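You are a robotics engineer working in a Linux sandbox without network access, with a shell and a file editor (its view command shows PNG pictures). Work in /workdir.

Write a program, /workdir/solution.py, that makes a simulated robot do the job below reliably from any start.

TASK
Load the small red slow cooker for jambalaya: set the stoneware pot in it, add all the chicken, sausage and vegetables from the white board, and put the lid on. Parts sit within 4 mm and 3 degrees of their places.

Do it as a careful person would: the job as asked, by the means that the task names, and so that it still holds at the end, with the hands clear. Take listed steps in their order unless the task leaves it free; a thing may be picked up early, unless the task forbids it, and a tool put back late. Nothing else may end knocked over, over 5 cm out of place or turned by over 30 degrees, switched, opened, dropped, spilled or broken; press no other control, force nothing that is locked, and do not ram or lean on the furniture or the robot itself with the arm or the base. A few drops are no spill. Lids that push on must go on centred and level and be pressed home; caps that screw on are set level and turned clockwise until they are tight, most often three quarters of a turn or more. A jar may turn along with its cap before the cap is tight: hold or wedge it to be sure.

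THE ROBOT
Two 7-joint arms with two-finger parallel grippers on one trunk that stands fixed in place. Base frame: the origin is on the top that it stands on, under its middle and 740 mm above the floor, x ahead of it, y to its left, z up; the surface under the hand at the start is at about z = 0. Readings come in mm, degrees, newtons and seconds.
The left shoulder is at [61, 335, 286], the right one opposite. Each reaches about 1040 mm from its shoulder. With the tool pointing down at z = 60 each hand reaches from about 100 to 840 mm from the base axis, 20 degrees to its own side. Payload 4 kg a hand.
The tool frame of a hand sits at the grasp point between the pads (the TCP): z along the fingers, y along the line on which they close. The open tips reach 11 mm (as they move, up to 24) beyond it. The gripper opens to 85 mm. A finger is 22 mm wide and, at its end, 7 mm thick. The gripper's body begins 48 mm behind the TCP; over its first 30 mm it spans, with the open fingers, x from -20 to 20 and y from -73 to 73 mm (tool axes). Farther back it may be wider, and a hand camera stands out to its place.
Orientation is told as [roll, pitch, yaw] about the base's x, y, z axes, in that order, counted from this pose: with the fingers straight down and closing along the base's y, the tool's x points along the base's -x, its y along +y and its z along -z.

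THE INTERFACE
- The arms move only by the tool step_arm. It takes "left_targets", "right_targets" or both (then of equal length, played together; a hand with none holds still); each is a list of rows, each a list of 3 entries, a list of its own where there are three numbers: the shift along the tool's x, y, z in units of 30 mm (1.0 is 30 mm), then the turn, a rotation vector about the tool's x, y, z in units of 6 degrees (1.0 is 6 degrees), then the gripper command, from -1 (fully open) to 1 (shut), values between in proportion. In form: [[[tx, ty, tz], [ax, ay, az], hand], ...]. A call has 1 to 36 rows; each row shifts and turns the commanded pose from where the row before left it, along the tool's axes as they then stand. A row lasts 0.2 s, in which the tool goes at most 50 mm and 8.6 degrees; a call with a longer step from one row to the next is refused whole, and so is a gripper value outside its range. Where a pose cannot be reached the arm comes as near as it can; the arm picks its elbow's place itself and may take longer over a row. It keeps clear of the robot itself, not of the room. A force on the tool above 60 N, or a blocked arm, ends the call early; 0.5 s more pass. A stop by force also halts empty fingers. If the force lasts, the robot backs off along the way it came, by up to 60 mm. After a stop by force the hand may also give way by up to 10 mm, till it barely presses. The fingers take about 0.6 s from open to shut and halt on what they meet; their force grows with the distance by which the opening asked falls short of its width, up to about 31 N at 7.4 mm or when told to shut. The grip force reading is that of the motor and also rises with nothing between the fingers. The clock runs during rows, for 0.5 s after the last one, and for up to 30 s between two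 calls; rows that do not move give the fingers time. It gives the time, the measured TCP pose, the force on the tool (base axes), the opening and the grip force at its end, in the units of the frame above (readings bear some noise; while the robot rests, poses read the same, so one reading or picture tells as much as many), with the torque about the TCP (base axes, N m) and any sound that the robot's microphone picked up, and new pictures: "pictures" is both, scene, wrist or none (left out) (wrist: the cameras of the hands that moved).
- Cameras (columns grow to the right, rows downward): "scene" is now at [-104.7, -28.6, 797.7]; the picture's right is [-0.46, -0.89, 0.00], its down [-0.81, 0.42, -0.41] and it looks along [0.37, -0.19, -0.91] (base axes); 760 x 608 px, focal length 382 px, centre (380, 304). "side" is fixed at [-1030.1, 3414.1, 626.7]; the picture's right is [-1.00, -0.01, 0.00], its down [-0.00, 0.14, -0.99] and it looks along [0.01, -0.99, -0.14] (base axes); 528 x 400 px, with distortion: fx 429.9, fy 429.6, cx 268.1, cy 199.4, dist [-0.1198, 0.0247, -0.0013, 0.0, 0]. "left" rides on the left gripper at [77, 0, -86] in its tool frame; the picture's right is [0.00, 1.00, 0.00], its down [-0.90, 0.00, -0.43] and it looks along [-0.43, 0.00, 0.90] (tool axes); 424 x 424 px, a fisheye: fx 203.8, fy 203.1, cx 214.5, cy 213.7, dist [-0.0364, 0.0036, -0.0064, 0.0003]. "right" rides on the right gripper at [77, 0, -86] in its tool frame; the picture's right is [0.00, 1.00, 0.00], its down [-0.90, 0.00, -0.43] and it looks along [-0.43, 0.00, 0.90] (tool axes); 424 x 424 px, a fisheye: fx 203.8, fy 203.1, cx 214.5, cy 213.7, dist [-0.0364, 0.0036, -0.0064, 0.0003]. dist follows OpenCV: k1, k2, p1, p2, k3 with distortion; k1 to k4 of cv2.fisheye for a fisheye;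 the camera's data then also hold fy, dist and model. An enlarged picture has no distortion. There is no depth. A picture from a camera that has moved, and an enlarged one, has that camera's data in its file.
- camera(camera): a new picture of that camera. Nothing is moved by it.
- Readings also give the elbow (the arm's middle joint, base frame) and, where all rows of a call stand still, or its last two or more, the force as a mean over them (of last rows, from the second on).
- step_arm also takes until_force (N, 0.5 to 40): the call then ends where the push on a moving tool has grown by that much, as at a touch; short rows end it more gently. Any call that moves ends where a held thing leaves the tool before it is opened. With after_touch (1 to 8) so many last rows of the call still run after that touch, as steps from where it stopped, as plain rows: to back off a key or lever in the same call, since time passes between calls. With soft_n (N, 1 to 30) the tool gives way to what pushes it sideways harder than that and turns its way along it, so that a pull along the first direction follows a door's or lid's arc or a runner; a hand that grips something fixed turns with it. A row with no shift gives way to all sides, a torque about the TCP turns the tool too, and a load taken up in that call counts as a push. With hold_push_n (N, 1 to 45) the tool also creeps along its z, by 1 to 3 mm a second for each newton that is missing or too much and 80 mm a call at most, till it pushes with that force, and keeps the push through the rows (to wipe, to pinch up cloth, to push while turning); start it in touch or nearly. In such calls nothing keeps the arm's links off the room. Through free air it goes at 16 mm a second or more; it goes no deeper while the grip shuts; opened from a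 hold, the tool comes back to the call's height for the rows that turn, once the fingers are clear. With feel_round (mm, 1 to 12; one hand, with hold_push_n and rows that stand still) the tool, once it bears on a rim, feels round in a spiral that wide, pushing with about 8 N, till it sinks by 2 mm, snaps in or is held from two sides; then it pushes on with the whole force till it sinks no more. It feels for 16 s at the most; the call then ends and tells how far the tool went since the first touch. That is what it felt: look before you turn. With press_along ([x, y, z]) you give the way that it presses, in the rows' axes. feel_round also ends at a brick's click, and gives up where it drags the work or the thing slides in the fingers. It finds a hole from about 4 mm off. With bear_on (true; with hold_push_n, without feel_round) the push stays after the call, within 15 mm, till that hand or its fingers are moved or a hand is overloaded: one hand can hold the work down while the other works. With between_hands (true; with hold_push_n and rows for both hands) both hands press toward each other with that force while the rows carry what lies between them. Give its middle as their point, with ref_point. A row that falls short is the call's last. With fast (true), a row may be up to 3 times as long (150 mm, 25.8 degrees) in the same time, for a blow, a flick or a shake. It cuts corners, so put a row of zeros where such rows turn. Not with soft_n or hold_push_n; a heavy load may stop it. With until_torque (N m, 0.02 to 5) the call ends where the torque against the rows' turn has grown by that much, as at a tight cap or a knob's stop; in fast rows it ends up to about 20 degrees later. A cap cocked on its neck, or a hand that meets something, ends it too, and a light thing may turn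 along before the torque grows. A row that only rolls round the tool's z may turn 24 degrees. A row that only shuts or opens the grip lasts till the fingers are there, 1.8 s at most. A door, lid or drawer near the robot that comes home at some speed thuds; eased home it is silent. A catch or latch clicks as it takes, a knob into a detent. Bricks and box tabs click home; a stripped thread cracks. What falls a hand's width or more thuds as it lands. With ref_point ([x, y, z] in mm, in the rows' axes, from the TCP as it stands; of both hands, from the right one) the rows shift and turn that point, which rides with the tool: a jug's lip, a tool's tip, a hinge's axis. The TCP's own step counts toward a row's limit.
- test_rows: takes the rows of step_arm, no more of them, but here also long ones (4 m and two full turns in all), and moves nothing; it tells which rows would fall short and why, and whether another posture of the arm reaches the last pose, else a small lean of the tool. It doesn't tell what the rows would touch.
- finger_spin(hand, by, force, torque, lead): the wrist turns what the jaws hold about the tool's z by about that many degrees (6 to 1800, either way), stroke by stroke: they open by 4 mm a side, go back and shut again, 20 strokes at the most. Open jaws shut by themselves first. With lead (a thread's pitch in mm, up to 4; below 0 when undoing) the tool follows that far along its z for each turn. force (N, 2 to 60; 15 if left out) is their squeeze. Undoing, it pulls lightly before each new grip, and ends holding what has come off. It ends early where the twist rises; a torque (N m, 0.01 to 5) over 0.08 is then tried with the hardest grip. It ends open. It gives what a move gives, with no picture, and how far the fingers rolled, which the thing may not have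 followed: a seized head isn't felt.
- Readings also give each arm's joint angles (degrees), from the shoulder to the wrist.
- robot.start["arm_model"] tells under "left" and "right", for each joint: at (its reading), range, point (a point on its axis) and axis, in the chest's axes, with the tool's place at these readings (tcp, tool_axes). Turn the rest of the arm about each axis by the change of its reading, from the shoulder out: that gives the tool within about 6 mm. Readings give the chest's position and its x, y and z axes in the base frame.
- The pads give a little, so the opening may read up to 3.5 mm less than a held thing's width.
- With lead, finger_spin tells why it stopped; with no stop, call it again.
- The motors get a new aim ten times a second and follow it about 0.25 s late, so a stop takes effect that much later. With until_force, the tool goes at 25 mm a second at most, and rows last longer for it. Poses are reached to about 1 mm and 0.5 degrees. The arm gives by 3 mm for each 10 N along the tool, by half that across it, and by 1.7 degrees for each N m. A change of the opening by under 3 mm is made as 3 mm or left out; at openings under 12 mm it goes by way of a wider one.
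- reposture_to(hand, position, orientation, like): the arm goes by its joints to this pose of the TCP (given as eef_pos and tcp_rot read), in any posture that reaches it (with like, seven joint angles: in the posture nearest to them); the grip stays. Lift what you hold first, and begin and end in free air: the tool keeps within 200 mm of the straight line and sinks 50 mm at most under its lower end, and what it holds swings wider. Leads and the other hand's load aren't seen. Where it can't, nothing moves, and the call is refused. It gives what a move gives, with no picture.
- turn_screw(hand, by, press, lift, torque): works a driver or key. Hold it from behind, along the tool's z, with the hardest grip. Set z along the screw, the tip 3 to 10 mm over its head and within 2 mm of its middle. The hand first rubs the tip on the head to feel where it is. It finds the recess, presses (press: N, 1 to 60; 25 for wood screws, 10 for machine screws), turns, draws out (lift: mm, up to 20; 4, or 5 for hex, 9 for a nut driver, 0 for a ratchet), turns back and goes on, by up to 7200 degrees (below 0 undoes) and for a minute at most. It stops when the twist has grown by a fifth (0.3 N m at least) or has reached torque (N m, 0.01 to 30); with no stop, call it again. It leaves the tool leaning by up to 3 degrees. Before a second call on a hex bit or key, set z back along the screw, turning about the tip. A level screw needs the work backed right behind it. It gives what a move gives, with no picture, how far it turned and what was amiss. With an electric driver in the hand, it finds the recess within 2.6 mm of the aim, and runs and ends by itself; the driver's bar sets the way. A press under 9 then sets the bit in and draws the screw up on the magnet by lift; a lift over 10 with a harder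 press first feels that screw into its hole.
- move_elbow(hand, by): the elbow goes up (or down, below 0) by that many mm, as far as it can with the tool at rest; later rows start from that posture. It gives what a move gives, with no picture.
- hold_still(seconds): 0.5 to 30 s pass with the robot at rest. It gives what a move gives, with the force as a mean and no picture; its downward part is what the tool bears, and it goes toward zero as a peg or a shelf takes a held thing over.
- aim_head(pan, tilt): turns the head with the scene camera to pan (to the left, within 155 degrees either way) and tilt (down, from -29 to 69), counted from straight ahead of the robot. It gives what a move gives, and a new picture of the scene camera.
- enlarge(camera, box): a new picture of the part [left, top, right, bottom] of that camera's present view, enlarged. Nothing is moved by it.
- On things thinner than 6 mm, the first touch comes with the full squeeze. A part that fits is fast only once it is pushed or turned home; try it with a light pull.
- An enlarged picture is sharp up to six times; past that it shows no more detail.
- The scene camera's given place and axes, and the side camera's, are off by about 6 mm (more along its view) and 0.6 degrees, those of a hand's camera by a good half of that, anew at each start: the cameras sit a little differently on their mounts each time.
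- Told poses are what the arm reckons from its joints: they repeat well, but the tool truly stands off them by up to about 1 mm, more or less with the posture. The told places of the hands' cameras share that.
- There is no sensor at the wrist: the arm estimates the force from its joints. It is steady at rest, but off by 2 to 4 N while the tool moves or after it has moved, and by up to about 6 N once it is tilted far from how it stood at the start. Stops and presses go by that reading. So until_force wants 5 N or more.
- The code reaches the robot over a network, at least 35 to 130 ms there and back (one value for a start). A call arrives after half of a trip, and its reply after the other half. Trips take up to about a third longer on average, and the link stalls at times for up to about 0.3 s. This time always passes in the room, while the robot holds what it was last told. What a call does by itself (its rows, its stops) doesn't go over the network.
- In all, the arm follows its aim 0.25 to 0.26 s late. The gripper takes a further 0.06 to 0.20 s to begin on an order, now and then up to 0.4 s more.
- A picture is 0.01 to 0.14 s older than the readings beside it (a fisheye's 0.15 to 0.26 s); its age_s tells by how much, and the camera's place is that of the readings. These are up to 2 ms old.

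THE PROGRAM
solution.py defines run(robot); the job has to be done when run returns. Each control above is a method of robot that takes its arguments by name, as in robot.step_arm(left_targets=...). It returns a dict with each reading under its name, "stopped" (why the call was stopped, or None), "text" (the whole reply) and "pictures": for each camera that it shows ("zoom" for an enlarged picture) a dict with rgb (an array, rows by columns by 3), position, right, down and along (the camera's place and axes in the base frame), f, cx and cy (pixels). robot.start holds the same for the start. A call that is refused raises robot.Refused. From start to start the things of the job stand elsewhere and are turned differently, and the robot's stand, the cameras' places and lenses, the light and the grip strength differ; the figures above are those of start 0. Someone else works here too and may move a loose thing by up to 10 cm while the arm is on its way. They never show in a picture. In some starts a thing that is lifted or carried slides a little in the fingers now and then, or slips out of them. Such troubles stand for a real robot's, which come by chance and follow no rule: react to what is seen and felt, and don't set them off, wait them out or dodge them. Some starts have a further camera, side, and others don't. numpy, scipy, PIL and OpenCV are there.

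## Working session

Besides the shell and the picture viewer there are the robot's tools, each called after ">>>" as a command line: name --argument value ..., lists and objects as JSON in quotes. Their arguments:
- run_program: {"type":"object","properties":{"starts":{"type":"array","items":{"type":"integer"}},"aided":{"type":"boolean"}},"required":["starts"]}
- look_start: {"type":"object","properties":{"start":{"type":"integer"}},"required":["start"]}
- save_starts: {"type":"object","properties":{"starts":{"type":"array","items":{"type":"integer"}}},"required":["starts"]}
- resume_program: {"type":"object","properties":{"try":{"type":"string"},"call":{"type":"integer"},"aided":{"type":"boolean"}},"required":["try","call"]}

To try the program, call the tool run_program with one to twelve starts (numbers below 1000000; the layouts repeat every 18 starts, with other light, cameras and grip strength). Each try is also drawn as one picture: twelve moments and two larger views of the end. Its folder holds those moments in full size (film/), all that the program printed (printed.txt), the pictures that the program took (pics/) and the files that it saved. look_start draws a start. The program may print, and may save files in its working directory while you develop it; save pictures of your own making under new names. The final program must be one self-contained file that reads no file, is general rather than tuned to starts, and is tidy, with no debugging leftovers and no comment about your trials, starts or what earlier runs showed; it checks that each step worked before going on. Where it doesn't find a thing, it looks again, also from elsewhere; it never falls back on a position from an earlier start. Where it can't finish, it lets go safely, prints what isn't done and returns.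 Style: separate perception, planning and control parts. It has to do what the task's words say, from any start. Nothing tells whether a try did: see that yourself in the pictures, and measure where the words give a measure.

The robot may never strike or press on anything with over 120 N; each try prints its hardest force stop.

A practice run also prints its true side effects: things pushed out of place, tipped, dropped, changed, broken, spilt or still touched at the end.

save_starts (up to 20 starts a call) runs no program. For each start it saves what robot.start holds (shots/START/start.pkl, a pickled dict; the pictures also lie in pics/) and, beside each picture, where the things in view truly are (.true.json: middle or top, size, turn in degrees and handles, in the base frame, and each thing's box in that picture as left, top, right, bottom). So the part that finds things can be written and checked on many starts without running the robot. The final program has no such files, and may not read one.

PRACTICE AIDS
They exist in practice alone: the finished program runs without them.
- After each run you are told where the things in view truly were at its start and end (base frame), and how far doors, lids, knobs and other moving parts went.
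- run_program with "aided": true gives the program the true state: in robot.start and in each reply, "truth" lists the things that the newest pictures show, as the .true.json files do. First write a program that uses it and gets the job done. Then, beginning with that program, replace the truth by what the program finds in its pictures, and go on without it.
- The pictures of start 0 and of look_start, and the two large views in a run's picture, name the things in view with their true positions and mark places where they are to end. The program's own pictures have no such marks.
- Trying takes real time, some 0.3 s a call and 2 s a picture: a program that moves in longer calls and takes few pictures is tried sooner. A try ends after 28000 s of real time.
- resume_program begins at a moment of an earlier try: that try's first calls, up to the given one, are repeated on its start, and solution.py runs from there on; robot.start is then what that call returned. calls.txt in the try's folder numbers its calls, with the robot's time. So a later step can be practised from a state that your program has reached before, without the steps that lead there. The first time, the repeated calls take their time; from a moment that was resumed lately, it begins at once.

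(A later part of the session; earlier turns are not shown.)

```bash
cd /workdir && cat src/2_plan.py
```

```text
# ---------------------------------------------------------------------------
# Planning
# ---------------------------------------------------------------------------

def tip_reach(opening):
    """How far the finger tips stand beyond the TCP."""
    return 24.0 - 57.0 + np.sqrt(57.0 ** 2 - (opening / 2 - 6.2) ** 2)


def hand_balls(opening):
    """Balls (x, y, z, radius) in the tool frame: the fingers, and the rest of the hand."""
    half, tip = opening / 2, tip_reach(opening)
    fingers = [(x, s * (half + out), tip - back, r)
               for s in (-1, 1) for x in (-6.5, 6.5)
               for out, back, r in ((3.5, 4.5, 4.5), (4, 14, 5), (5, 25, 6), (7, 36, 7.5))]
    body = [(0, s * y, z, r) for s in (-1, 1)
            for y, z, r in ((half + 17, tip - 52, 15), (38 + 0.42 * half, -58, 18), (50, -78, 19))]
    body += [(0, 0, -72, 26), (0, 0, -102, 38), (0, 0, -135, 42), (78, 0, -97, 21), (52, 0, -103, 13)]
    body += [(58, y, -150, 22) for y in (-28, 0, 28)] + [(-44, -7, -94, 14), (-44, 7, -94, 14), (-44, 0, -112, 16)]
    return np.array(fingers, float), np.array(body, float)


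def spin_z(angles):
    c, s, o = np.cos(angles), np.sin(angles), np.zeros_like(angles)
    return np.stack([c, -s, o, s, c, o, o, o, o + 1], -1).reshape(-1, 3, 3)


def spin_y(angles):
    c, s, o = np.cos(angles), np.sin(angles), np.zeros_like(angles)
    return np.stack([c, o, s, o, o + 1, o, -s, o, c], -1).reshape(-1, 3, 3)


class Kinematics:
    """One arm's geometry. All methods work on many postures at once."""

    # Inside these joint ranges the arm follows rows with the least joint motion.
    LOW = np.array([-150.0, -105, -150, 14, -150, -106, -150])
    HIGH = np.array([150.0, 105, 150, 139, 150, 106, 150])
    LINK_R = 46.0
    # Space that the robot keeps between its two arms, as an addition to a ball.
    GUARD = np.array([0.0, 0.0, 0.0, 24.0])

    def __init__(self, start, side):
        model = start["arm_model"][side]
        chest, origin = np.array(start["chest axes"]).T, np.array(start["chest position"])
        self.at = np.array(model["at"])
        self.points = np.array(model["point"]) @ chest.T + origin
        self.axes = unit(np.array(model["axis"]) @ chest.T)
        self.tcp = chest @ np.array(model["tcp"]) + origin
        self.tool = Rotation.from_matrix(chest @ np.array(model["tool_axes"]).T).as_matrix()
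        self.skew = np.array([np.cross(np.eye(3), a) for a in self.axes])
        tcp, tool, points, axes = (v[0] for v in self.forward(np.zeros((1, 7))))
        self.shoulder = at_height(points[0], points[1, 2])
        self.upper, self.fore = points[3, 2] - points[1, 2], points[5, 2] - points[3, 2]
        self.hand = tcp[2] - points[5, 2]
        across = unit(axes[1] * [1, 1, 0])
        self.frame = np.stack([np.cross(across, UP), across, UP], 1)
        self.signs = np.sign([a @ (across if i % 2 else UP) for i, a in enumerate(axes)])
        self.tool_at_zero = self.frame.T @ tool

    def forward(self, q):
        """TCP, tool axes, and a point and the axis of each joint."""
        angle = np.radians(q - self.at)[:, :, None, None]
        spins = np.eye(3) + np.sin(angle) * self.skew + (1 - np.cos(angle)) * (self.skew @ self.skew)
        R, t = np.tile(np.eye(3), (len(q), 1, 1)), np.zeros((len(q), 3))
        points, axes = [], []
        for i in range(7):
            points.append(R @ self.points[i] + t)
            axes.append(R @ self.axes[i])
            R = R @ spins[:, i]
            t = points[-1] - R @ self.points[i]
        return R @ self.tcp + t, R @ self.tool, np.stack(points, 1), np.stack(axes, 1)

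    def pose(self, q):
        p, R, _, _ = self.forward(q[None])
        return Pose(p[0], R[0])

    def settle(self, q, p, R, rounds):
        """Least joint motion from q to the poses; also tells which were reached."""
        for _ in range(rounds + 1):
            now, axes_now, points, axes = self.forward(q)
            error = np.concatenate([(p - now) / 1000, np.cross(axes_now, R, axis=1).sum(2) / 2], 1)
            J = np.concatenate([np.cross(axes, now[:, None] - points) / 1000, axes], 2)
            gain = np.linalg.solve(J.transpose(0, 2, 1) @ J + 1e-5 * np.eye(6), error[..., None])
            q = q + np.clip(np.degrees(J @ gain)[..., 0], -20, 20)
        return q, np.abs(error).max(1) < 2e-3

    def within(self, q):
        return np.all((q >= self.LOW) & (q <= self.HIGH), -1)

    def postures(self, poses, rolls=(-50, -25, 0, 25, 50)):
        """Elbow-up postures for the poses, and for each the index of its pose."""
        index = np.repeat(np.arange(len(poses)), len(rolls))
        p, R = np.array([a.p for a in poses])[index], np.array([a.R for a in poses])[index]
        wrist = (p - self.hand * R[:, :, 2] - self.shoulder) @ self.frame
        bend = ((wrist ** 2).sum(1) - self.upper ** 2 - self.fore ** 2) / (2 * self.upper * self.fore)
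        t4 = np.arccos(np.clip(bend, -1, 1)) * self.signs[3]
        t3 = np.radians(np.tile(rolls, len(poses)).astype(float))
        lower = np.stack([np.sin(t4) * np.cos(t3), np.sin(t4) * np.sin(t3), np.cos(t4)], 1) * self.fore
        out = np.hypot(wrist[:, 0], wrist[:, 1]) * self.signs[3]
        skew = np.arcsin(np.clip(lower[:, 1] / out, -1, 1))
        t1 = np.arctan2(wrist[:, 1] / out, wrist[:, 0] / out) - skew
        t2 = np.arctan2(out * np.cos(skew), wrist[:, 2]) - np.arctan2(lower[:, 0], lower[:, 2] + self.upper)
        forearm = self.frame @ spin_z(t1) @ spin_y(t2) @ spin_z(t3) @ spin_y(t4)
        W = forearm.transpose(0, 2, 1) @ R @ self.tool_at_zero.T
        s = self.signs[5]
        t6 = s * np.arccos(np.clip(W[:, 2, 2], -1, 1))
        t5, t7 = np.arctan2(s * W[:, 1, 2], s * W[:, 0, 2]), np.arctan2(s * W[:, 2, 1], -s * W[:, 2, 0])
        q = wrap(np.degrees(np.stack([t1, t2, t3, t4, t5, t6, t7], 1)) * self.signs)
        q, reached = self.settle(q, p, R, 3)
        good = reached & self.within(q)
        return q[good], index[good]

    def reaches(self, poses):
        """Which of the poses some posture reaches."""
        return np.isin(np.arange(len(poses)), self.postures(poses)[1])

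    def balls(self, q, opening):
        """Balls of the fingers, of the rest of the hand, and of the arm's links."""
        p, R, points, _ = self.forward(q)
        parts = []
        for local in hand_balls(opening):
            centres = p[:, None] + local[:, :3] @ R.transpose(0, 2, 1)
            parts.append(np.concatenate([centres, np.broadcast_to(local[:, 3:], (len(q), len(local), 1))], 2))
        chain = (points[:, 1], points[:, 3], points[:, 5], p - 175 * R[:, :, 2])
        links = [a + (b - a) * s for a, b, n in zip(chain, chain[1:], (8, 7, 3)) for s in np.arange(1, n + 1) / n]
        radii = np.full((len(q), len(links), 1), self.LINK_R)
        radii[:, (6, 7, 8, 14)] += 12
        return parts + [np.concatenate([np.stack(links, 1), radii], 2)]

    def column(self):
        """Balls of the fixed part, from the table to the shoulder."""
        return np.array([(*self.shoulder[:2], z, 50.0) for z in np.linspace(20, self.shoulder[2], 7)])


def ring_distance(points, centre, inner, outer, top):
    """Distance of points to an upright tube that stands on the table."""
    r = np.hypot(points[..., 0] - centre[0], points[..., 1] - centre[1])
    side = np.maximum(r - outer, inner - r) if inner else r - outer
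    above = points[..., 2] - top
    return np.hypot(np.maximum(side, 0), np.maximum(above, 0)) + np.minimum(np.maximum(side, above), 0)


def ball_distance(points, balls):
    flat = points.reshape(-1, 3)
    squares = (flat ** 2).sum(1)[:, None] - 2 * flat @ balls[:, :3].T + (balls[:, :3] ** 2).sum(1)
    return (np.sqrt(np.maximum(squares, 0)) - balls[:, 3]).min(1).reshape(points.shape[:-1])


MAST = np.array([(0, 0, 15, 54), (0, 0, 55, 48)]
                + [(x, y, 108, 24) for x in range(-100, 70, 20) for y in (-9, 9)]
                + [(-0.2 * z + 20, 0, z, 32) for z in range(130, 700, 35)] + [(-105, 0, 780, 90)], float)


def tab_balls(vessel, angle, radius, aside, z, size):
    """Balls for a pair of parts that stand out of a vessel, at an angle from its handles."""
    yaw = vessel.yaw + angle
    return np.array([(*vessel.centre + r * heading(yaw) + s * heading(yaw + 90) + z * UP, size)
                     for r in (-radius, radius) for s in (-aside, 0, aside)])


class Obstacles:
    """What the arms must keep off, as simple solids: the scene without the thing to be handled, and further balls."""

    def __init__(self, scene, balls=(), without=None):
        (self.back_wall, self.side_wall), self.leaflets = scene.walls, scene.leaflets
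        cooker, pot, lid = (None if thing is without else thing for thing in (scene.cooker, scene.pot, scene.lid))
        self.tubes, balls = [], [MAST, *balls]
        if cooker:
            self.tubes += [(cooker.centre, COOKER_WELL_R, COOKER_R, COOKER_TOP)]
            if cooker.yaw is not None:
                balls += [tab_balls(cooker, 0, 120, 20, 70, 15), tab_balls(cooker, 90, 114, 25, 50, 15)]
        if pot:
            self.tubes += [(pot.centre, POT_INNER_R - 2, POT_R, pot.centre[2] + POT_TOP)]
            if pot.yaw is not None:
                balls += [tab_balls(pot, 0, 116, 16, POT_TOP - 10, 11)]
        if lid:
            self.tubes += [(lid.centre, 0, r, lid.centre[2] + z)
                           for r, z in ((LID_R, 12), (0.7 * LID_R, LID_DOME), (KNOB_R, LID_TOP))]
        self.balls = np.vstack(balls)

    def in_sight(self, eye, place):
        """Whether the line from a place to the eye is clear."""
        return self.distance(np.linspace(place, eye, 40)[:30]).min() > 0

    def in_the_open(self, place):
        """Whether a piece of food could lie at this place."""
        inside = any(level_distance(place, centre) < outer for centre, _, outer, _ in self.tubes)
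        return not inside and place[0] > -40 and self.distance(place + [[0, 0, 0], [12, 0, 0]]).min() > 4

    def distance(self, points):
        x, y, z = np.moveaxis(points, -1, 0)
        nearest = np.minimum(self.back_wall - x, y - self.side_wall)
        slant = np.hypot(LEAFLET_TOP, LEAFLET_DEPTH)
        for a, b in self.leaflets:
            along = unit(b - a)
            s = (x - a[0]) * along[0] + (y - a[1]) * along[1]
            behind = (x - a[0]) * along[1] - (y - a[1]) * along[0]
            face = np.maximum((z * LEAFLET_DEPTH - behind * LEAFLET_TOP) / slant, z - LEAFLET_TOP)
            beside = np.maximum(-s, s - np.linalg.norm(b - a))
            nearest = np.minimum(nearest, np.maximum(face, beside))
        for tube in self.tubes:
            nearest = np.minimum(nearest, ring_distance(points, *tube))
        return np.minimum(nearest, ball_distance(points, self.balls))


@dataclass
class Plan:
    """A chosen route. The hand rises to lead[0], then crosses to lead[1], by the path's postures if there are any."""
    index: int
    lead: list
    path: list
    route: list
    score: float


class Planner:
    """Finds postures and paths for one arm among obstacles."""

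    # Room that the links want more than the hand does.
    LINK_MARGIN = 12.0

    def __init__(self, kinematics, obstacles, opening):
        self.kin, self.obstacles, self.opening = kinematics, obstacles, opening

    def room(self, q, fingers=True):
        """Least free space around the arm in each posture."""
        tips, hand, links = self.kin.balls(q, self.opening)
        body = np.concatenate([hand, links + [0, 0, 0, self.LINK_MARGIN]], 1)
        free = np.minimum(self.obstacles.distance(body[..., :3]), body[..., 2] - 20) - body[..., 3]
        outer = np.concatenate([hand, links[:, -4:]], 1)
        own = ball_distance(outer[..., :3], self.kin.column()) - outer[..., 3] - self.LINK_MARGIN
        folded = np.linalg.norm(hand[:, :, None, :3] - links[:, None, :5, :3], axis=3).min(2) - hand[..., 3]
        least = np.min([free.min(1), own.min(1), folded.min(1) - self.kin.LINK_R - self.LINK_MARGIN], 0)
        if fingers:
            least = np.minimum(least, (self.obstacles.distance(tips[..., :3]) - tips[..., 3]).min(1))
        return least

    def follow(self, q, routes, fingers=True):
        """Foresees how postures follow straight rows through their routes of poses.

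        Returns the last postures and the least room on the way (-inf where out of reach).
        """
        least = self.room(q, fingers)
        p, R, _, _ = self.kin.forward(q)
        for poses in zip(*routes):
            shift = np.array([a.p for a in poses]) - p
            spin = Rotation.from_matrix(np.array([a.R for a in poses]) @ R.transpose(0, 2, 1)).as_rotvec()
            steps = int(np.ceil(max(np.linalg.norm(shift, axis=1).max() / 25,
                                    np.linalg.norm(spin, axis=1).max() / 0.12, 1)))
            part = Rotation.from_rotvec(spin / steps).as_matrix()
            least[np.linalg.norm(spin, axis=1) > np.radians(170)] = -np.inf  # half a turn may go either way
            for _ in range(steps):
                p, R = p + shift / steps, part @ R
                before = q
                q, reached = self.kin.settle(q, p, R, 2)
                sound = reached & self.kin.within(q) & (np.abs(q - before).max(1) < 18)
                least = np.where(sound, np.minimum(least, self.room(q, fingers)), -np.inf)
        return q, least

    def sweep_room(self, a, b, lowest):
        """Least room on the straight joint path from a to b; the TCP has to stay above lowest."""
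        q = np.linspace(a, b, int(np.abs(b - a).max() / 2.5) + 2)
        if self.kin.forward(q)[0][:, 2].min() < lowest:
            return -np.inf
        return self.room(q).min()

    def path(self, start, goal, wanted=20.0):
        """Postures that lead from start to goal by straight joint paths, or None."""
        ends = np.array([start, goal])
        needed = min(wanted, self.room(ends).min() - 3)
        lowest = min(self.kin.forward(ends)[0][:, 2].min() - 15, 120)

        def clear(a, b):
            return bool(self.sweep_room(a, b, lowest) >= needed)

        if clear(start, goal):
            return [goal]
        random = np.random.default_rng(0)
        for spread in (12, 25, 45):
            share = random.uniform(0, 1, (400, 1))
            vias = start + share * (goal - start) + random.normal(0, spread, (400, 7))
            vias = np.clip(vias, self.kin.LOW, self.kin.HIGH)
            vias = vias[(self.room(vias) > needed + 10) & (self.kin.forward(vias)[0][:, 2] > lowest + 30)]
            vias = vias[np.argsort(np.linalg.norm(vias - start, axis=1) + np.linalg.norm(vias - goal, axis=1))][:60]
            firsts, lasts = [], []
            for via in vias:
                first, last = clear(start, via), clear(via, goal)
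                if first and last:
                    return [via, goal]
                firsts += [via] * first
                lasts += [via] * last
            for a, b in itertools.product(firsts[:8], lasts[:8]):
                if clear(a, b):
                    return [a, b, goal]
        return None

    def rise(self, now, height):
        """The posture after going straight up toward a height, as far as there is reach and room."""
        here = self.kin.pose(now)
        lifts = max(height - here.p[2], 0) * np.linspace(1, 0.2, 5)
        q, room = self.follow(np.tile(now, (len(lifts), 1)), [[here.shifted(lift * UP)] for lift in lifts])
        free = np.flatnonzero(room >= min(self.room(now[None])[0] - 2, 3))
        return q[free[0]] if len(free) else now

    def choose(self, now, routes, costs, wanted=15.0, fingers=True, safe=SAFE_HEIGHT):
        """The best of some routes of poses, with the way to its first pose; None if all are blocked."""
        raised = self.rise(now, safe)[None]
        top = self.kin.pose(raised[0])
        leads = [[top, first.shifted(UP * max(safe - first.p[2], 0))] for first, *_ in routes]
        q, index = self.kin.postures([lead[1] for lead in leads])
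        straight, lead_room = self.follow(np.repeat(raised, len(routes), 0), [lead[1:] for lead in leads])
        direct = np.flatnonzero(lead_room >= min(wanted, self.room(raised)[0] - 1))
        q, index = np.vstack([straight[direct], q]), np.r_[direct, index]
        free = self.room(q) > 3
        q, index, by_rows = q[free], index[free], (np.arange(len(q)) < len(direct))[free]
        if not len(q):
            return None
        _, room = self.follow(q, [routes[i] for i in index], fingers)
        effort = np.abs(q - now).max(1) * np.where(by_rows, 0.02, 0.05) + 3 * ~by_rows + 0.02 * np.abs(q[:, 2])
        score = np.minimum(room, wanted) - effort - np.asarray(costs)[index]
        for j in [j for j in np.argsort(-score) if room[j] > 1][:5]:
            path = [] if by_rows[j] else self.path(raised[0], q[j])
            if path is not None:
                return Plan(index[j], leads[index[j]], path, routes[index[j]], score[j])
        return None


def pointing_down(yaw):
    return turn(UP, yaw) @ TOOL_DOWN


def camera_pose(eye, R):
    """Tool pose with these axes that puts the hand camera at the eye."""
    return Pose(eye - R @ CAMERA_AT, R)


def look_poses(target, distance, lean, yaws):
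    """Tool poses whose camera looks at the target from a distance, along lines that lean so far from upright."""
    tilts = [turn(heading(azimuth), lean) for azimuth in (range(0, 360, 45) if lean else [0])]
    return [camera_pose(target + distance * tilt @ UP, tilt @ pointing_down(yaw)) for tilt in tilts for yaw in yaws]


def backed(pose, distance):
    """The pose drawn back along the fingers."""
    return pose.shifted(-distance * pose.R[:, 2])


def rim_grip(centre, azimuth, flip, lean=25.0):
    """Tool pose that pinches the pot's rim; the outer finger tip, far down on the wall, keeps the pot level."""
    out, s, c = heading(azimuth), np.sin(np.radians(lean)), np.cos(np.radians(lean))
    along, across = -s * out - c * UP, c * out - s * UP
    flange = (POT_R - 0.6) * out + (POT_FLANGE + 0.6) * UP
    width = (flange - POT_INNER_R * out - POT_LEDGE * UP) @ across
    depth = (POT_R - 0.6 - POT_BODY_R) / (s - POT_TAPER * c)
    tcp = flange + (depth - tip_reach(width)) * along - width / 2 * across
    y = across * flip
    return Pose(centre + tcp, np.stack([np.cross(y, along), y, along], 1))


def pot_release(pose):
    """Lowers the pot from where the outer finger meets the cooker.

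    The far side is tilted down onto its seat, the fingers open, and the near side slides down the outer
    finger as that leans back and draws out.
    """
    out = -unit(pose.R[:, 2] * [1, 1, 0])
    side, axis = np.sign(pose.R[:, 1] @ out), np.cross(out, UP)
    tip = backed(pose, -tip_reach(20)).p + 9 * side * pose.R[:, 1]
    tilted = pose.turned(tip, turn(axis, 13.5)).shifted(3 * UP)
    opened = tilted.shifted(2 * UP - 7 * side * tilted.R[:, 1])
    leaned = opened.turned(tip + 5 * UP, turn(axis, -26))
    clear = leaned.shifted(26 * out)
    return [tilted, opened, leaned, clear, backed(clear, 55)]


def pot_routes(pot, cooker):
    """Ways to carry the pot: before the grip, the grip, just lifted, five poses aloft, in the cooker, the release."""
    routes, costs = [], []
    least = wrap(cooker.yaw - pot.yaw, 180)
    twists = (least, least - np.copysign(180, least))
    for aside, lug, flip, twist in itertools.product(range(30, 151, 8), (0, 180), (-1, 1), twists):
        def held(share, z):
            place = pot.centre + share * (cooker.centre - pot.centre)
            return rim_grip(at_height(place, z), pot.yaw + lug + aside + share * twist, flip)
        grip, lowest = held(0, 0), held(1, POT_SEAT + 44)
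        aloft = [held(share, COOKER_TOP + 32) for share in np.linspace(0, 1, 5)]
        routes.append([backed(grip, 90), grip, held(0, 30), *aloft, lowest, *pot_release(lowest)])
        costs.append(0.02 * abs(twist))
    return routes, costs


def lug_routes(pot, cooker):
    """Ways to pinch the seated pot across a lug and slide it toward its place: above, pinch, the slide, above."""
    twist = wrap(cooker.yaw - pot.yaw, 180)
    twist = np.clip(twist + np.clip(0.15 * twist, -0.6, 0.6), -40, 40)  # the fingers give a little
    shift = (cooker.centre - pot.centre) * [1, 1, 0]
    shares = np.linspace(0, 1, int(abs(twist) / 8) + 2)[1:]
    routes = []
    for yaw, flip in itertools.product((pot.yaw, pot.yaw + 180), (-90, 90)):
        middle = pot.centre + (POT_INNER_R + POT_LUG_R) / 2 * heading(yaw) + (POT_TOP + 5) * UP
        pinch = Pose(middle, pointing_down(yaw + flip))
        slide = [pinch.turned(pot.centre, turn(UP, share * twist)).shifted(share * shift) for share in shares]
        routes.append([backed(pinch, 60), pinch, *slide, backed(slide[-1], 60)])
    return routes, np.zeros(len(routes))


def piece_routes(piece, pitches, rolls, shunned=()):
    """Ways to take a piece of food (before the grip, the grip, lifted, drawn back), with costs and widths.

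    Grips across a narrow, steady width with the bare table under the fingers cost least; shunned yaws cost more.
    """
    yaws = np.arange(0, 180, 7.5)
    extents = piece.outline @ heading(yaws + 90)[:, :2].T
    widths, middles = np.ptp(extents, axis=0), (extents.max(0) + extents.min(0)) / 2
    unsteady = widths - ndimage.minimum_filter1d(widths, 11, mode="wrap")
    choices, floor = [], piece.centre[2] - FOOD_MIDDLE
    for yaw, width, middle, wobble in zip(yaws, widths, middles, unsteady):
        place = at_height(piece.centre + middle * heading(yaw + 90), max(floor, BOARD_TOP))
        aside = np.linspace(width / 2 + 4, width / 2 + 20, 9)
        footprint = (place + np.linspace(-14, 14, 9)[:, None, None] * heading(yaw)
                     + np.r_[-aside, aside][:, None] * heading(yaw + 90))
        raised, taken = read_ground(piece.view, footprint)
        cost = 1.2 * wobble + 0.3 * width + 12 * min(raised, 0.5) + 60 * taken
        cost += 7 * sum(abs(wrap(yaw - other, 180)) < 25 for other in shunned)
        choices.append((cost, yaw, place if raised > 0.45 else at_height(place, floor), width))
    choices.sort(key=lambda choice: choice[0])
    routes, costs, across = [], [], []
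    for cost, yaw, place, width in choices[:12]:
        for flip, pitch, roll in itertools.product((0, 180), pitches, rolls):
            R = turn(heading(yaw + 90), pitch) @ turn(heading(yaw), roll) @ pointing_down(yaw + flip)
            dip = 11 * abs(R[2, 0]) + (width / 2 + 18) * abs(R[2, 1])
            tips = place + 11 * R[:, 2] * [1, 1, 0] + (2.5 + dip) * UP
            grip = backed(Pose(tips, R), tip_reach(20))
            routes.append([backed(grip, 85), grip, grip.shifted(12 * UP), backed(grip.shifted(12 * UP), 85)])
            costs.append(cost - choices[0][0] + 0.12 * abs(pitch) + 0.4 * abs(roll))
            across.append(width)
    return routes, np.array(costs), across


def hover_poses(pot):
    """Poses high over the middle of the pot."""
    return [Pose(at_height(pot.centre, SAFE_HEIGHT + 30), pointing_down(yaw)) for yaw in ALL_YAWS]


def drop_routes(pot, contents):
    """Ways to let a piece go just over the pot's floor, or over the food where that is full: above, and in it."""
    spots = [pot.centre + r * heading(a) for r, step in ((44, 30), (22, 60), (0, 360)) for a in range(0, 360, step)]
    routes, costs = [], []
    for spot, yaw in itertools.product(spots, ALL_YAWS):
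        free = np.linalg.norm((contents - spot)[:, :2], axis=1).min(initial=26)
        low = Pose(spot + (POT_FLOOR + 53 - free + tip_reach(20)) * UP, pointing_down(yaw))
        routes.append([Pose(at_height(low.p, SAFE_HEIGHT), low.R), low])
        costs.append(-0.5 * free - 0.08 * level_distance(spot, pot.centre))
    return routes, costs


def lid_routes(lid, pot):
    """Ways to carry the lid by its knob: before the grip, the grip, aloft, over the pot, on the pot."""
    routes, costs = [], []
    to_tcp = (LID_TOP - 15 + tip_reach(2 * KNOB_R)) * UP
    for yaw, twist in itertools.product(range(0, 360, 20), (-60, -30, 0, 30, 60)):
        grip = Pose(lid.centre + to_tcp, pointing_down(yaw))
        seated = Pose(pot.centre + POT_LEDGE * UP + to_tcp, pointing_down(yaw + twist))
        over = seated.shifted(26 * UP)
        routes.append([backed(grip, 85), grip, Pose(at_height(grip.p, over.p[2]), grip.R), over, seated])
        costs.append(0.04 * abs(twist))
    return routes, costs


def righting_routes(knob, pot, place):
    """Ways to lay a lid that leans on the cooker flat at a place: before the grip, the grip, three poses aloft, down."""
    out, tilts = unit((knob - pot.centre) * [1, 1, 0]), np.radians(np.arange(53))
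    tilt = np.degrees(np.interp(knob[2], LID_R * np.sin(tilts) + KNOB_MIDDLE * np.cos(tilts), tilts))
    axis, over = np.cross(UP, out), at_height(place, knob[2] + 25)
    routes, costs = [], []
    for askew, flip in itertools.product((0, 15, 30), (0, 180)):
        R = turn(axis, tilt - askew) @ pointing_down(bearing(out) + flip)
        grip = backed(Pose(knob, R), tip_reach(2 * KNOB_R) - 6)
        moved = grip.shifted(over - knob)
        level = moved.turned(over, turn(axis, -tilt))
        routes.append([backed(grip, 70), grip, grip.shifted(15 * UP + 15 * out), moved, level,
                       level.shifted((KNOB_MIDDLE - over[2]) * UP)])
        costs.append(0.2 * askew)
    return routes, costs
```

```bash
cd /workdir && cat src/3_control.py; sed -n 1,250p src/4_task.py
```

```text
# ---------------------------------------------------------------------------
# Control
# ---------------------------------------------------------------------------

class Link:
    """Calls the robot, keeps its latest readings, and counts how often an arm has run into something."""

    def __init__(self, robot):
        self.robot, self.latest, self.knocks = robot, robot.start, 0

    def call(self, control, **arguments):
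        reply = getattr(self.robot, control)(**arguments)
        if "left_eef_pos" in reply:
            self.latest = reply
            self.knocks += any(cause in (reply["stopped"] or "") for cause in ("passed its limit", "blocked"))
        watch(self,control,reply)  #D
        return reply


class Arm:
    """Moves one arm and its gripper, and keeps track of the commanded pose."""

    MAX_ROWS = 36

    def __init__(self, link, side):
        self.link, self.side = link, side
        self.kin = Kinematics(link.robot.start, side)
        self.camera = Camera()
        self.aim, self.opening = self.pose, FULL_OPENING

    def reading(self, name):
        return np.array(self.link.latest[f"{self.side}_{name}"], float)

    @property
    def pose(self):
        R = Rotation.from_euler("xyz", self.reading("tcp_rot"), degrees=True).as_matrix()
        return Pose(self.reading("eef_pos"), R @ TOOL_DOWN)

    @property
    def q(self):
        return self.reading("joint angles")

    @property
    def width(self):
        return float(self.reading("gripper_width"))

    @property
    def grip_force(self):
        return float(self.reading("grasp_force"))

    @property
    def holds(self):
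        """Whether the fingers bear on something."""
        return self.width > 8 and self.grip_force > 0.35

    def carries_food(self):
        """Whether a piece is in the fingers. A tomato may be held too lightly to be felt, but it can be seen."""
        return self.holds or red_in_fingers(self.look(), self.pose)

    def row(self, start, end, opening):
        spin = Rotation.from_matrix(start.R.T @ end.R).as_rotvec(degrees=True)
        return [(start.R.T @ (end.p - start.p) / 30).tolist(), (spin / 6).tolist(),
                float(np.clip(1 - 2 * opening / FULL_OPENING, -1, 1))]

    def play(self, poses, openings, **options):
        """One row per pose. Returns why the arm stopped early, or None."""
        for first in range(0, len(poses), self.MAX_ROWS):
            part = slice(first, first + self.MAX_ROWS)
            rows = [self.row(*step) for step in zip([self.aim] + poses[part], poses[part], openings[part])]
            reply = self.link.call("step_arm", **{f"{self.side}_targets": rows}, **options)
            self.opening = openings[part][-1]
            trouble = reply["stopped"] or ("out of reach" if "out of reach" in reply["text"] else None)
            self.aim = self.pose if trouble else poses[part][-1]
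            if trouble:
                return trouble
        return None

    def move(self, *route, speed=150.0, spin=30.0, opening=None, rest=0, **options):
        """Straight rows through the route's poses, eased in and out (mm and degrees a second)."""
        poses, last = [], self.aim
        for goal in route:
            distance, angle = last.gap(goal)
            if distance < 0.2 and angle < 0.1 and opening is None:
                continue
            count = int(np.ceil(5 * max(distance / speed, angle / spin, 0.01)))
            steps = np.ones(count) if count < 2 else np.r_[0.5, np.ones(count - 1), 0.5]
            poses += [last.toward(goal, share) for share in np.cumsum(steps) / steps.sum()]
            last = goal
        poses += [last] * rest
        return self.play(poses, [self.opening if opening is None else opening] * len(poses), **options)

    def feel(self, goal, slack=1.0, speed=20.0, force=7.0):
        """Goes to the goal but stops at a touch. A stop short of the slack counts if it recurs. Gives the way left."""
        left = np.inf
        for _ in range(4):
            stopped = self.move(goal, speed=speed, until_force=force)
            before, left = left, self.aim.gap(goal)[0]
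            print('  feel',round(left,1),stopped and stopped[:70],self.reading('force'))  #D
            if not stopped or left < slack or before - left < 3:
                break
        return left

    def grip(self, opening, rest=2):
        self.play([self.aim] * rest, [opening] * rest)
        return self.width

    def touches(self, opening):
        """Closes to this opening by way of a wider one, as the gripper makes no small moves, and feels for a touch."""
        self.play([self.aim] * 2, [opening + 7.5, opening])
        forces = [self.grip_force]
        while forces[0] > 0.3 and len(forces) < 3:
            self.link.call("hold_still", seconds=0.5)
            forces.append(self.grip_force)
        if forces[0] > 0.3: print('   pinch',round(opening,1),self.width,round(np.mean(forces),1))  #D
        return np.mean(forces) > (0.6 if self.width - opening > 0.45 else 1.1)

    def pinch(self, width, squeeze):
        """Takes a soft thing of about this width, asking for so much less than it measures. Tells whether it is held.

        Asked for 1 to 2 mm less than what it holds, the gripper may hunt at full force:
        so the touch is felt for in tiny steps and then passed in one.
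        """
        opening = width + 5
        while opening > 14:
            if self.touches(opening):
                if not squeeze:
                    print('   deep',round(self.opening,1),self.width,self.grip_force)  #D
                    return True
                opening = self.grip(self.width - squeeze)
                print('   deep',round(self.opening,1),self.width,self.grip_force)  #D
                if self.grip_force > 4:
                    return True
            opening -= 0.4
        return False

    def let_go(self, opening, away):
        self.grip(opening, 3)
        self.move(away, speed=90)

    def set_down(self):
        """Lowers what the hand holds, if anything, till it rests, and lets it go."""
        if self.holds:
            self.feel(Pose(at_height(self.aim.p, 28), self.aim.R), speed=25)
            self.let_go(self.width + 15, backed(self.aim, 60))

    def look(self):
        """A picture of the hand camera, taken at rest."""
        self.link.call("hold_still", seconds=0.5)
        return View(self.link.call("camera", camera=self.side)["pictures"][self.side], self.camera)

    def sync(self):
        """Takes the measured pose for the commanded one; for a hand that bears no load."""
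        pose = self.pose
        self.aim = Pose(pose.p, self.aim.R if self.aim.gap(pose)[1] < 1 else pose.R)

    def approach(self, plan, speed=200.0, spin=38.0):
        """Brings the hand to the first pose of a plan. Returns why the arm stopped early, or None."""
        raised, above = plan.lead
        route = [self.aim.shifted(raised.p - self.kin.pose(self.q).p), above, plan.route[0]]
        if plan.path:
            trouble = self.move(route[0], speed=speed) or self.travel(plan.path)
            if trouble:
                return trouble
            route = route[1:]
        return self.move(*route, speed=speed, spin=spin)

    def travel(self, path):
        """Goes by the joints through the postures. Returns why the arm stopped early, or None."""
        for goal in path:
            start = self.q
            legs = int(np.ceil(np.abs(goal - start).max() / 45 + 1e-6))
            for q in np.linspace(start, goal, legs + 1)[1:]:
                pose = self.kin.pose(q)
                angles = Rotation.from_matrix(pose.R @ TOOL_DOWN).as_euler("xyz", degrees=True)
                try:
                    reply = self.link.call("reposture_to", hand=self.side, position=pose.p.tolist(),
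                                           orientation=angles.tolist(), like=q.tolist())
                except self.link.robot.Refused as refusal:
                    return str(refusal)
                self.aim = self.pose if reply["stopped"] else pose
                if reply["stopped"]:
                    return reply["stopped"]
        return None


# ---------------------------------------------------------------------------
# The job
# ---------------------------------------------------------------------------

class Worker:
    """Both arms and what is known of the scene: gets the hands about, and finds and measures things."""

    def __init__(self, robot):
        self.link = Link(robot)
        self.arms = [Arm(self.link, side) for side in SIDES]
        self.overviews = [View(robot.start["pictures"][arm.side], arm.camera) for arm in self.arms]
        self.scene = Scene(find_walls(self.overviews))
        self.parked, self.calibrated = set(), set()
        self.main, self.surveys = self.arms[1], []

    def other(self, arm):
        return self.arms[1 - self.arms.index(arm)]

    @staticmethod
    def yaws_across(arm, place):
        """Yaws of a hand at this place from which the wrist can make half a turn."""
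        return bearing(place - arm.kin.shoulder) + np.arange(60, 121, 15)

    def fixtures(self, without=None):
        return Obstacles(self.scene, [arm.kin.column() for arm in self.arms], without)

    def planner(self, arm, without=None, balls=(), opening=None):
        other = self.other(arm)
        body = np.vstack([other.kin.column()] + [part[0] for part in other.kin.balls(other.q[None], other.opening)])
        obstacles = Obstacles(self.scene, [body + Kinematics.GUARD, *balls], without)
        return Planner(arm.kin, obstacles, opening or arm.opening)

    def plan_to(self, arm, poses, costs=0.0, safe=SAFE_HEIGHT):
        routes = [[pose] for pose in poses]
        return self.planner(arm).choose(arm.q, routes, costs + np.zeros(len(poses)), wanted=30.0, safe=safe)

    def begin(self, arm, plan):
        """Brings the hand to the first pose of a plan."""
        if plan is None:
            raise Failure("there is no free way for the arm")
        self.parked.discard(arm)
        arm.sync()
        trouble = arm.approach(plan)
        if trouble or plan.score<3: show(arm,f'  begin path {len(plan.path)} score {plan.score:.1f} {trouble}')  #D
        if trouble:
            raise Failure(f"the {arm.side} arm was stopped ({trouble})")

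    def park(self, arm):
        """Folds the arm up on its own side."""
        if arm not in self.parked:
            azimuths = np.sign(arm.kin.shoulder[1]) * np.arange(0, 91, 10.0)
            poses = [Pose(at_height(arm.kin.shoulder + 290 * heading(a), 330), pointing_down(a + 180))
                     for a in azimuths]
            with contextlib.suppress(Failure):
                self.begin(arm, self.plan_to(arm, poses, -0.2 * np.abs(azimuths), safe=330))
                self.parked.add(arm)

    def look_at(self, arm, target, distance, yaws=ALL_YAWS, leans=(0, 12, 25), safe=SAFE_HEIGHT):
        """A view of the target from as nearly straight above as can be; None if the arm can't get there."""
        self.park(self.other(arm))
        fixtures, plans = self.fixtures(), []
        for lean in leans:
            poses = [pose for pose in look_poses(target, distance, lean, yaws)
                     if not lean or fixtures.in_sight(pose.p + pose.R @ CAMERA_AT, target + 10 * UP)]
            plan = poses and self.plan_to(arm, poses, 0.4 * lean, safe)
            plans += [plan] if plan else []
            if plan and plan.score > 8 - 0.4 * lean:
                break
        try:
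            self.begin(arm, max(plans, key=lambda plan: plan.score, default=None))
        except Failure:
            return None
        return arm.look()

    def survey(self):
        """Looks the whole table over, from other places each time, and lists what is there."""
        scene, views = self.scene, []
        shift = (0, -110, 60, -50)[len(self.surveys) % 4]
        xs, y = [170 + 0.4 * shift, 420 + 0.4 * shift], 330.0 + shift
        while True:
            for x in xs:
                view = self.look_at(self.arms[int(y < -60)], np.array([x, y, 0]), 470, leans=(0,), safe=330)
                views += [view] if view else []
            scene.walls = find_walls(self.overviews + views)
            last = scene.walls[1] + 180
            if y < last + 60:
                break
            xs, y = xs[::-1], max(y - 230, last)
        self.surveys.append(views)
        self.overviews += views
        scene.leaflets = find_leaflets(self.overviews, scene.walls[0])
        scene.find_vessels(views)
        if scene.cooker:
            pieces = [piece for view in views for piece in self.sightings(view, Grid.around(view.eye, 360, 2.0))]
            scene.food = []
            scene.note(sorted((p for p in pieces if p.slant < 36), key=lambda p: -p.slant))
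        report(self)  #D

    def sightings(self, view, grid):
        """The pieces that a view shows on the table, the board or the lid."""
        fixtures = self.fixtures(without=self.scene.lid)
        pieces = [piece for piece in pieces_on_table(view, grid, self.scene.cooker)
                  if fixtures.in_the_open(piece.centre) and fixtures.in_sight(view.eye, piece.centre)]
        for piece in pieces:
            piece.centre[2] += self.scene.floor_at(piece.centre)
        return pieces

    def look_round(self, arm, yaw):
        """Traces the cooker's rim from above its middle, from two sides and from above again, turned round."""
        top, circles = self.scene.cooker.centre + COOKER_RIM.z * UP, []
        across, aside = self.yaws_across(arm, top), 110 * heading(yaw)
        stations = ((0, 225, across), (aside, 285, ALL_YAWS), (-aside, 285, ALL_YAWS), (0, 225, across + 180))
        for shift, distance, yaws in stations:
            view = self.look_at(arm, top + shift, distance, yaws, leans=(0,))
            circle = view and find_circle(view, COOKER_RIM, near=top)
            if circle:
                top = circle.centre
                circles.append(circle)
        return circles

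    def measure_cooker(self, arm):
        """Places the cooker and its handles, and calibrates the arm's camera on it."""
        cooker = self.scene.cooker
        guess = rough_yaw(self.surveys[-1], cooker.centre, COOKER_RIM, COOKER_HANDLES)
        for yaw in (guess, guess + 90):
            circles = self.look_round(arm, yaw)
            foot = calibrate(arm.camera, circles, COOKER_RIM, cooker.centre) if len(circles) > 1 else None
            if foot is None:
                raise Failure("the views of the cooker don't agree")
            self.calibrated.add(arm)
            cooker.centre, cooker.yaw = foot, find_yaw([c.view for c in circles], foot, COOKER_RIM, COOKER_HANDLES)
            check(self,'cooker',cooker)  #D
            if cooker.yaw is not None:
                return
        raise Failure("the cooker's handles don't show")

    def measure_pot(self, arm):
        """Looks down at the pot, from farther off if it isn't seen at once."""
        for distance in (245, 330, 245):
            known = self.scene.pot
            view = self.look_at(arm, known.centre + POT_TOP * UP, distance)
            pot = view and find_pot(view, known.centre)
            if pot:
                self.scene.place_pot(pot)
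                check(self,'pot',pot)  #D
                if level_distance(pot.centre, known.centre) < 25 and pot.yaw is not None:
                    return
        raise Failure("the pot is not seen")

    def check_knocks(self):
        if self.link.knocks >= 3:
            raise Failure("the arms keep meeting something that is not seen")

    def persist(self, step, tries):
        """Runs step(number of the try); after a failure it looks the table over and starts anew."""
        for number in range(tries - 1):
            try:
                return step(number)
            except Failure:
                print('FAILED',step.__name__,sys.exc_info()[1])  #D
                self.check_knocks()
                self.survey()
        return step(tries - 1)


class PotSetting:
    """Sets the pot into the cooker, centred and with its lugs over the cooker's handles."""

    def __init__(self, worker):
        self.worker, self.scene = worker, worker.scene

    def put_in(self, tries):
        if not (self.scene.cooker and self.scene.pot):
            raise Failure("the cooker or the pot is not found")
        arm = min(self.worker.arms, key=lambda arm: level_distance(arm.kin.shoulder, self.scene.pot.centre))
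        if not self.scene.pot_is_in:
            self.worker.main = arm
            self.worker.measure_cooker(arm)
            self.worker.measure_pot(arm)
            self.carry(arm, recheck=tries < 2)
        self.worker.measure_pot(self.worker.main)

    def carry(self, arm, recheck):
        pot, cooker = self.scene.pot, self.scene.cooker
        arm.grip(50)
        plan = self.worker.planner(arm, without=pot).choose(arm.q, *pot_routes(pot, cooker), fingers=False)
        self.worker.begin(arm, plan)
        before, grip, *aloft, lowest = plan.route[:9]
        print('pot plan',round(plan.score,1),'aside',round(wrap(bearing(grip.p-pot.centre)-pot.yaw,180)))  #D
        if recheck and not stands_there(arm.look(), POT_RIM, pot):
            raise Failure("the pot is not where it was seen")
        if arm.feel(grip, speed=25) > 3 or not 15 < arm.grip(0, 4) < 25:
            arm.let_go(50, before)
            raise Failure("the pot's rim is not gripped")
        show(arm,f'pot grip {arm.reading("grasp_force")}')  #D
        passed, trouble = [], None
        while aloft and not trouble:
            passed.append(aloft.pop(0))
            trouble = arm.move(passed[-1], speed=60, spin=18)
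            print('   carry',arm.width,arm.reading('force'))  #D
            if not trouble and not 15 < arm.width < 25:
                trouble = "the pot sags in the fingers"
        show(arm,'pot over')  #D
        if not trouble and recheck and not stands_there(arm.look(), COOKER_RIM, cooker):
            trouble = "the cooker is not where it was seen"
        if not trouble and arm.feel(lowest.shifted(-12 * UP), slack=22, force=8) > 22:
            trouble = "the pot doesn't go into the cooker"
        if not arm.holds:
            arm.let_go(50, backed(arm.aim, 80))
            raise Failure("the pot has slipped from the fingers")
        if trouble:
            arm.move(*passed[::-1], speed=60, spin=18)
            arm.feel(grip.shifted(-3 * UP), slack=12)
            arm.let_go(50, backed(arm.aim, 90))
            raise Failure(trouble)
        tilted, opened, leaned, clear, away = pot_release(Pose(arm.aim.p, lowest.R))
        arm.move(tilted, speed=10, spin=4, rest=2)
        arm.move(opened, speed=10, opening=34, rest=2)
        arm.move(leaned, clear, speed=8, spin=5)
        arm.move(away, speed=60)
        self.scene.pot = Vessel(cooker.centre + POT_SEAT * UP, cooker.yaw)

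    def is_true(self, tolerance):
        pot, cooker = self.scene.pot, self.scene.cooker
        if not self.scene.pot_is_in or None in (pot.yaw, cooker.yaw):
            return False
        print('align',round(level_distance(pot.centre, cooker.centre),1),round(wrap(pot.yaw - cooker.yaw, 180),1))  #D
        return (level_distance(pot.centre, cooker.centre) < 2.0 * tolerance
                and abs(wrap(pot.yaw - cooker.yaw, 180)) < 1.3 * tolerance)

    def align(self, at_first=1.0):
        """Makes the seated pot sit true, as far as that can be done."""
        with contextlib.suppress(Failure):
            for tolerance in (at_first, 1.0, 1.0, 1.3, 1.3):
                if self.is_true(tolerance) or None in (self.scene.pot.yaw, self.scene.cooker.yaw):
                    return
                self.slide(self.worker.main)
                self.worker.measure_pot(self.worker.main)

    def slide(self, arm):
        """Slides the pot toward its place by a lug."""
        arm.grip(66)
        routes = lug_routes(self.scene.pot, self.scene.cooker)
        plan = self.worker.planner(arm, without=self.scene.pot).choose(arm.q, *routes, fingers=False)
        self.worker.begin(arm, plan)
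        _, pinch, *slide, _ = plan.route
        if arm.feel(pinch) < 3 and 36 < arm.grip(0, 3) < 50:
            arm.move(*slide, speed=12, spin=6, rest=2)
        arm.let_go(66, backed(arm.aim, 60))
```

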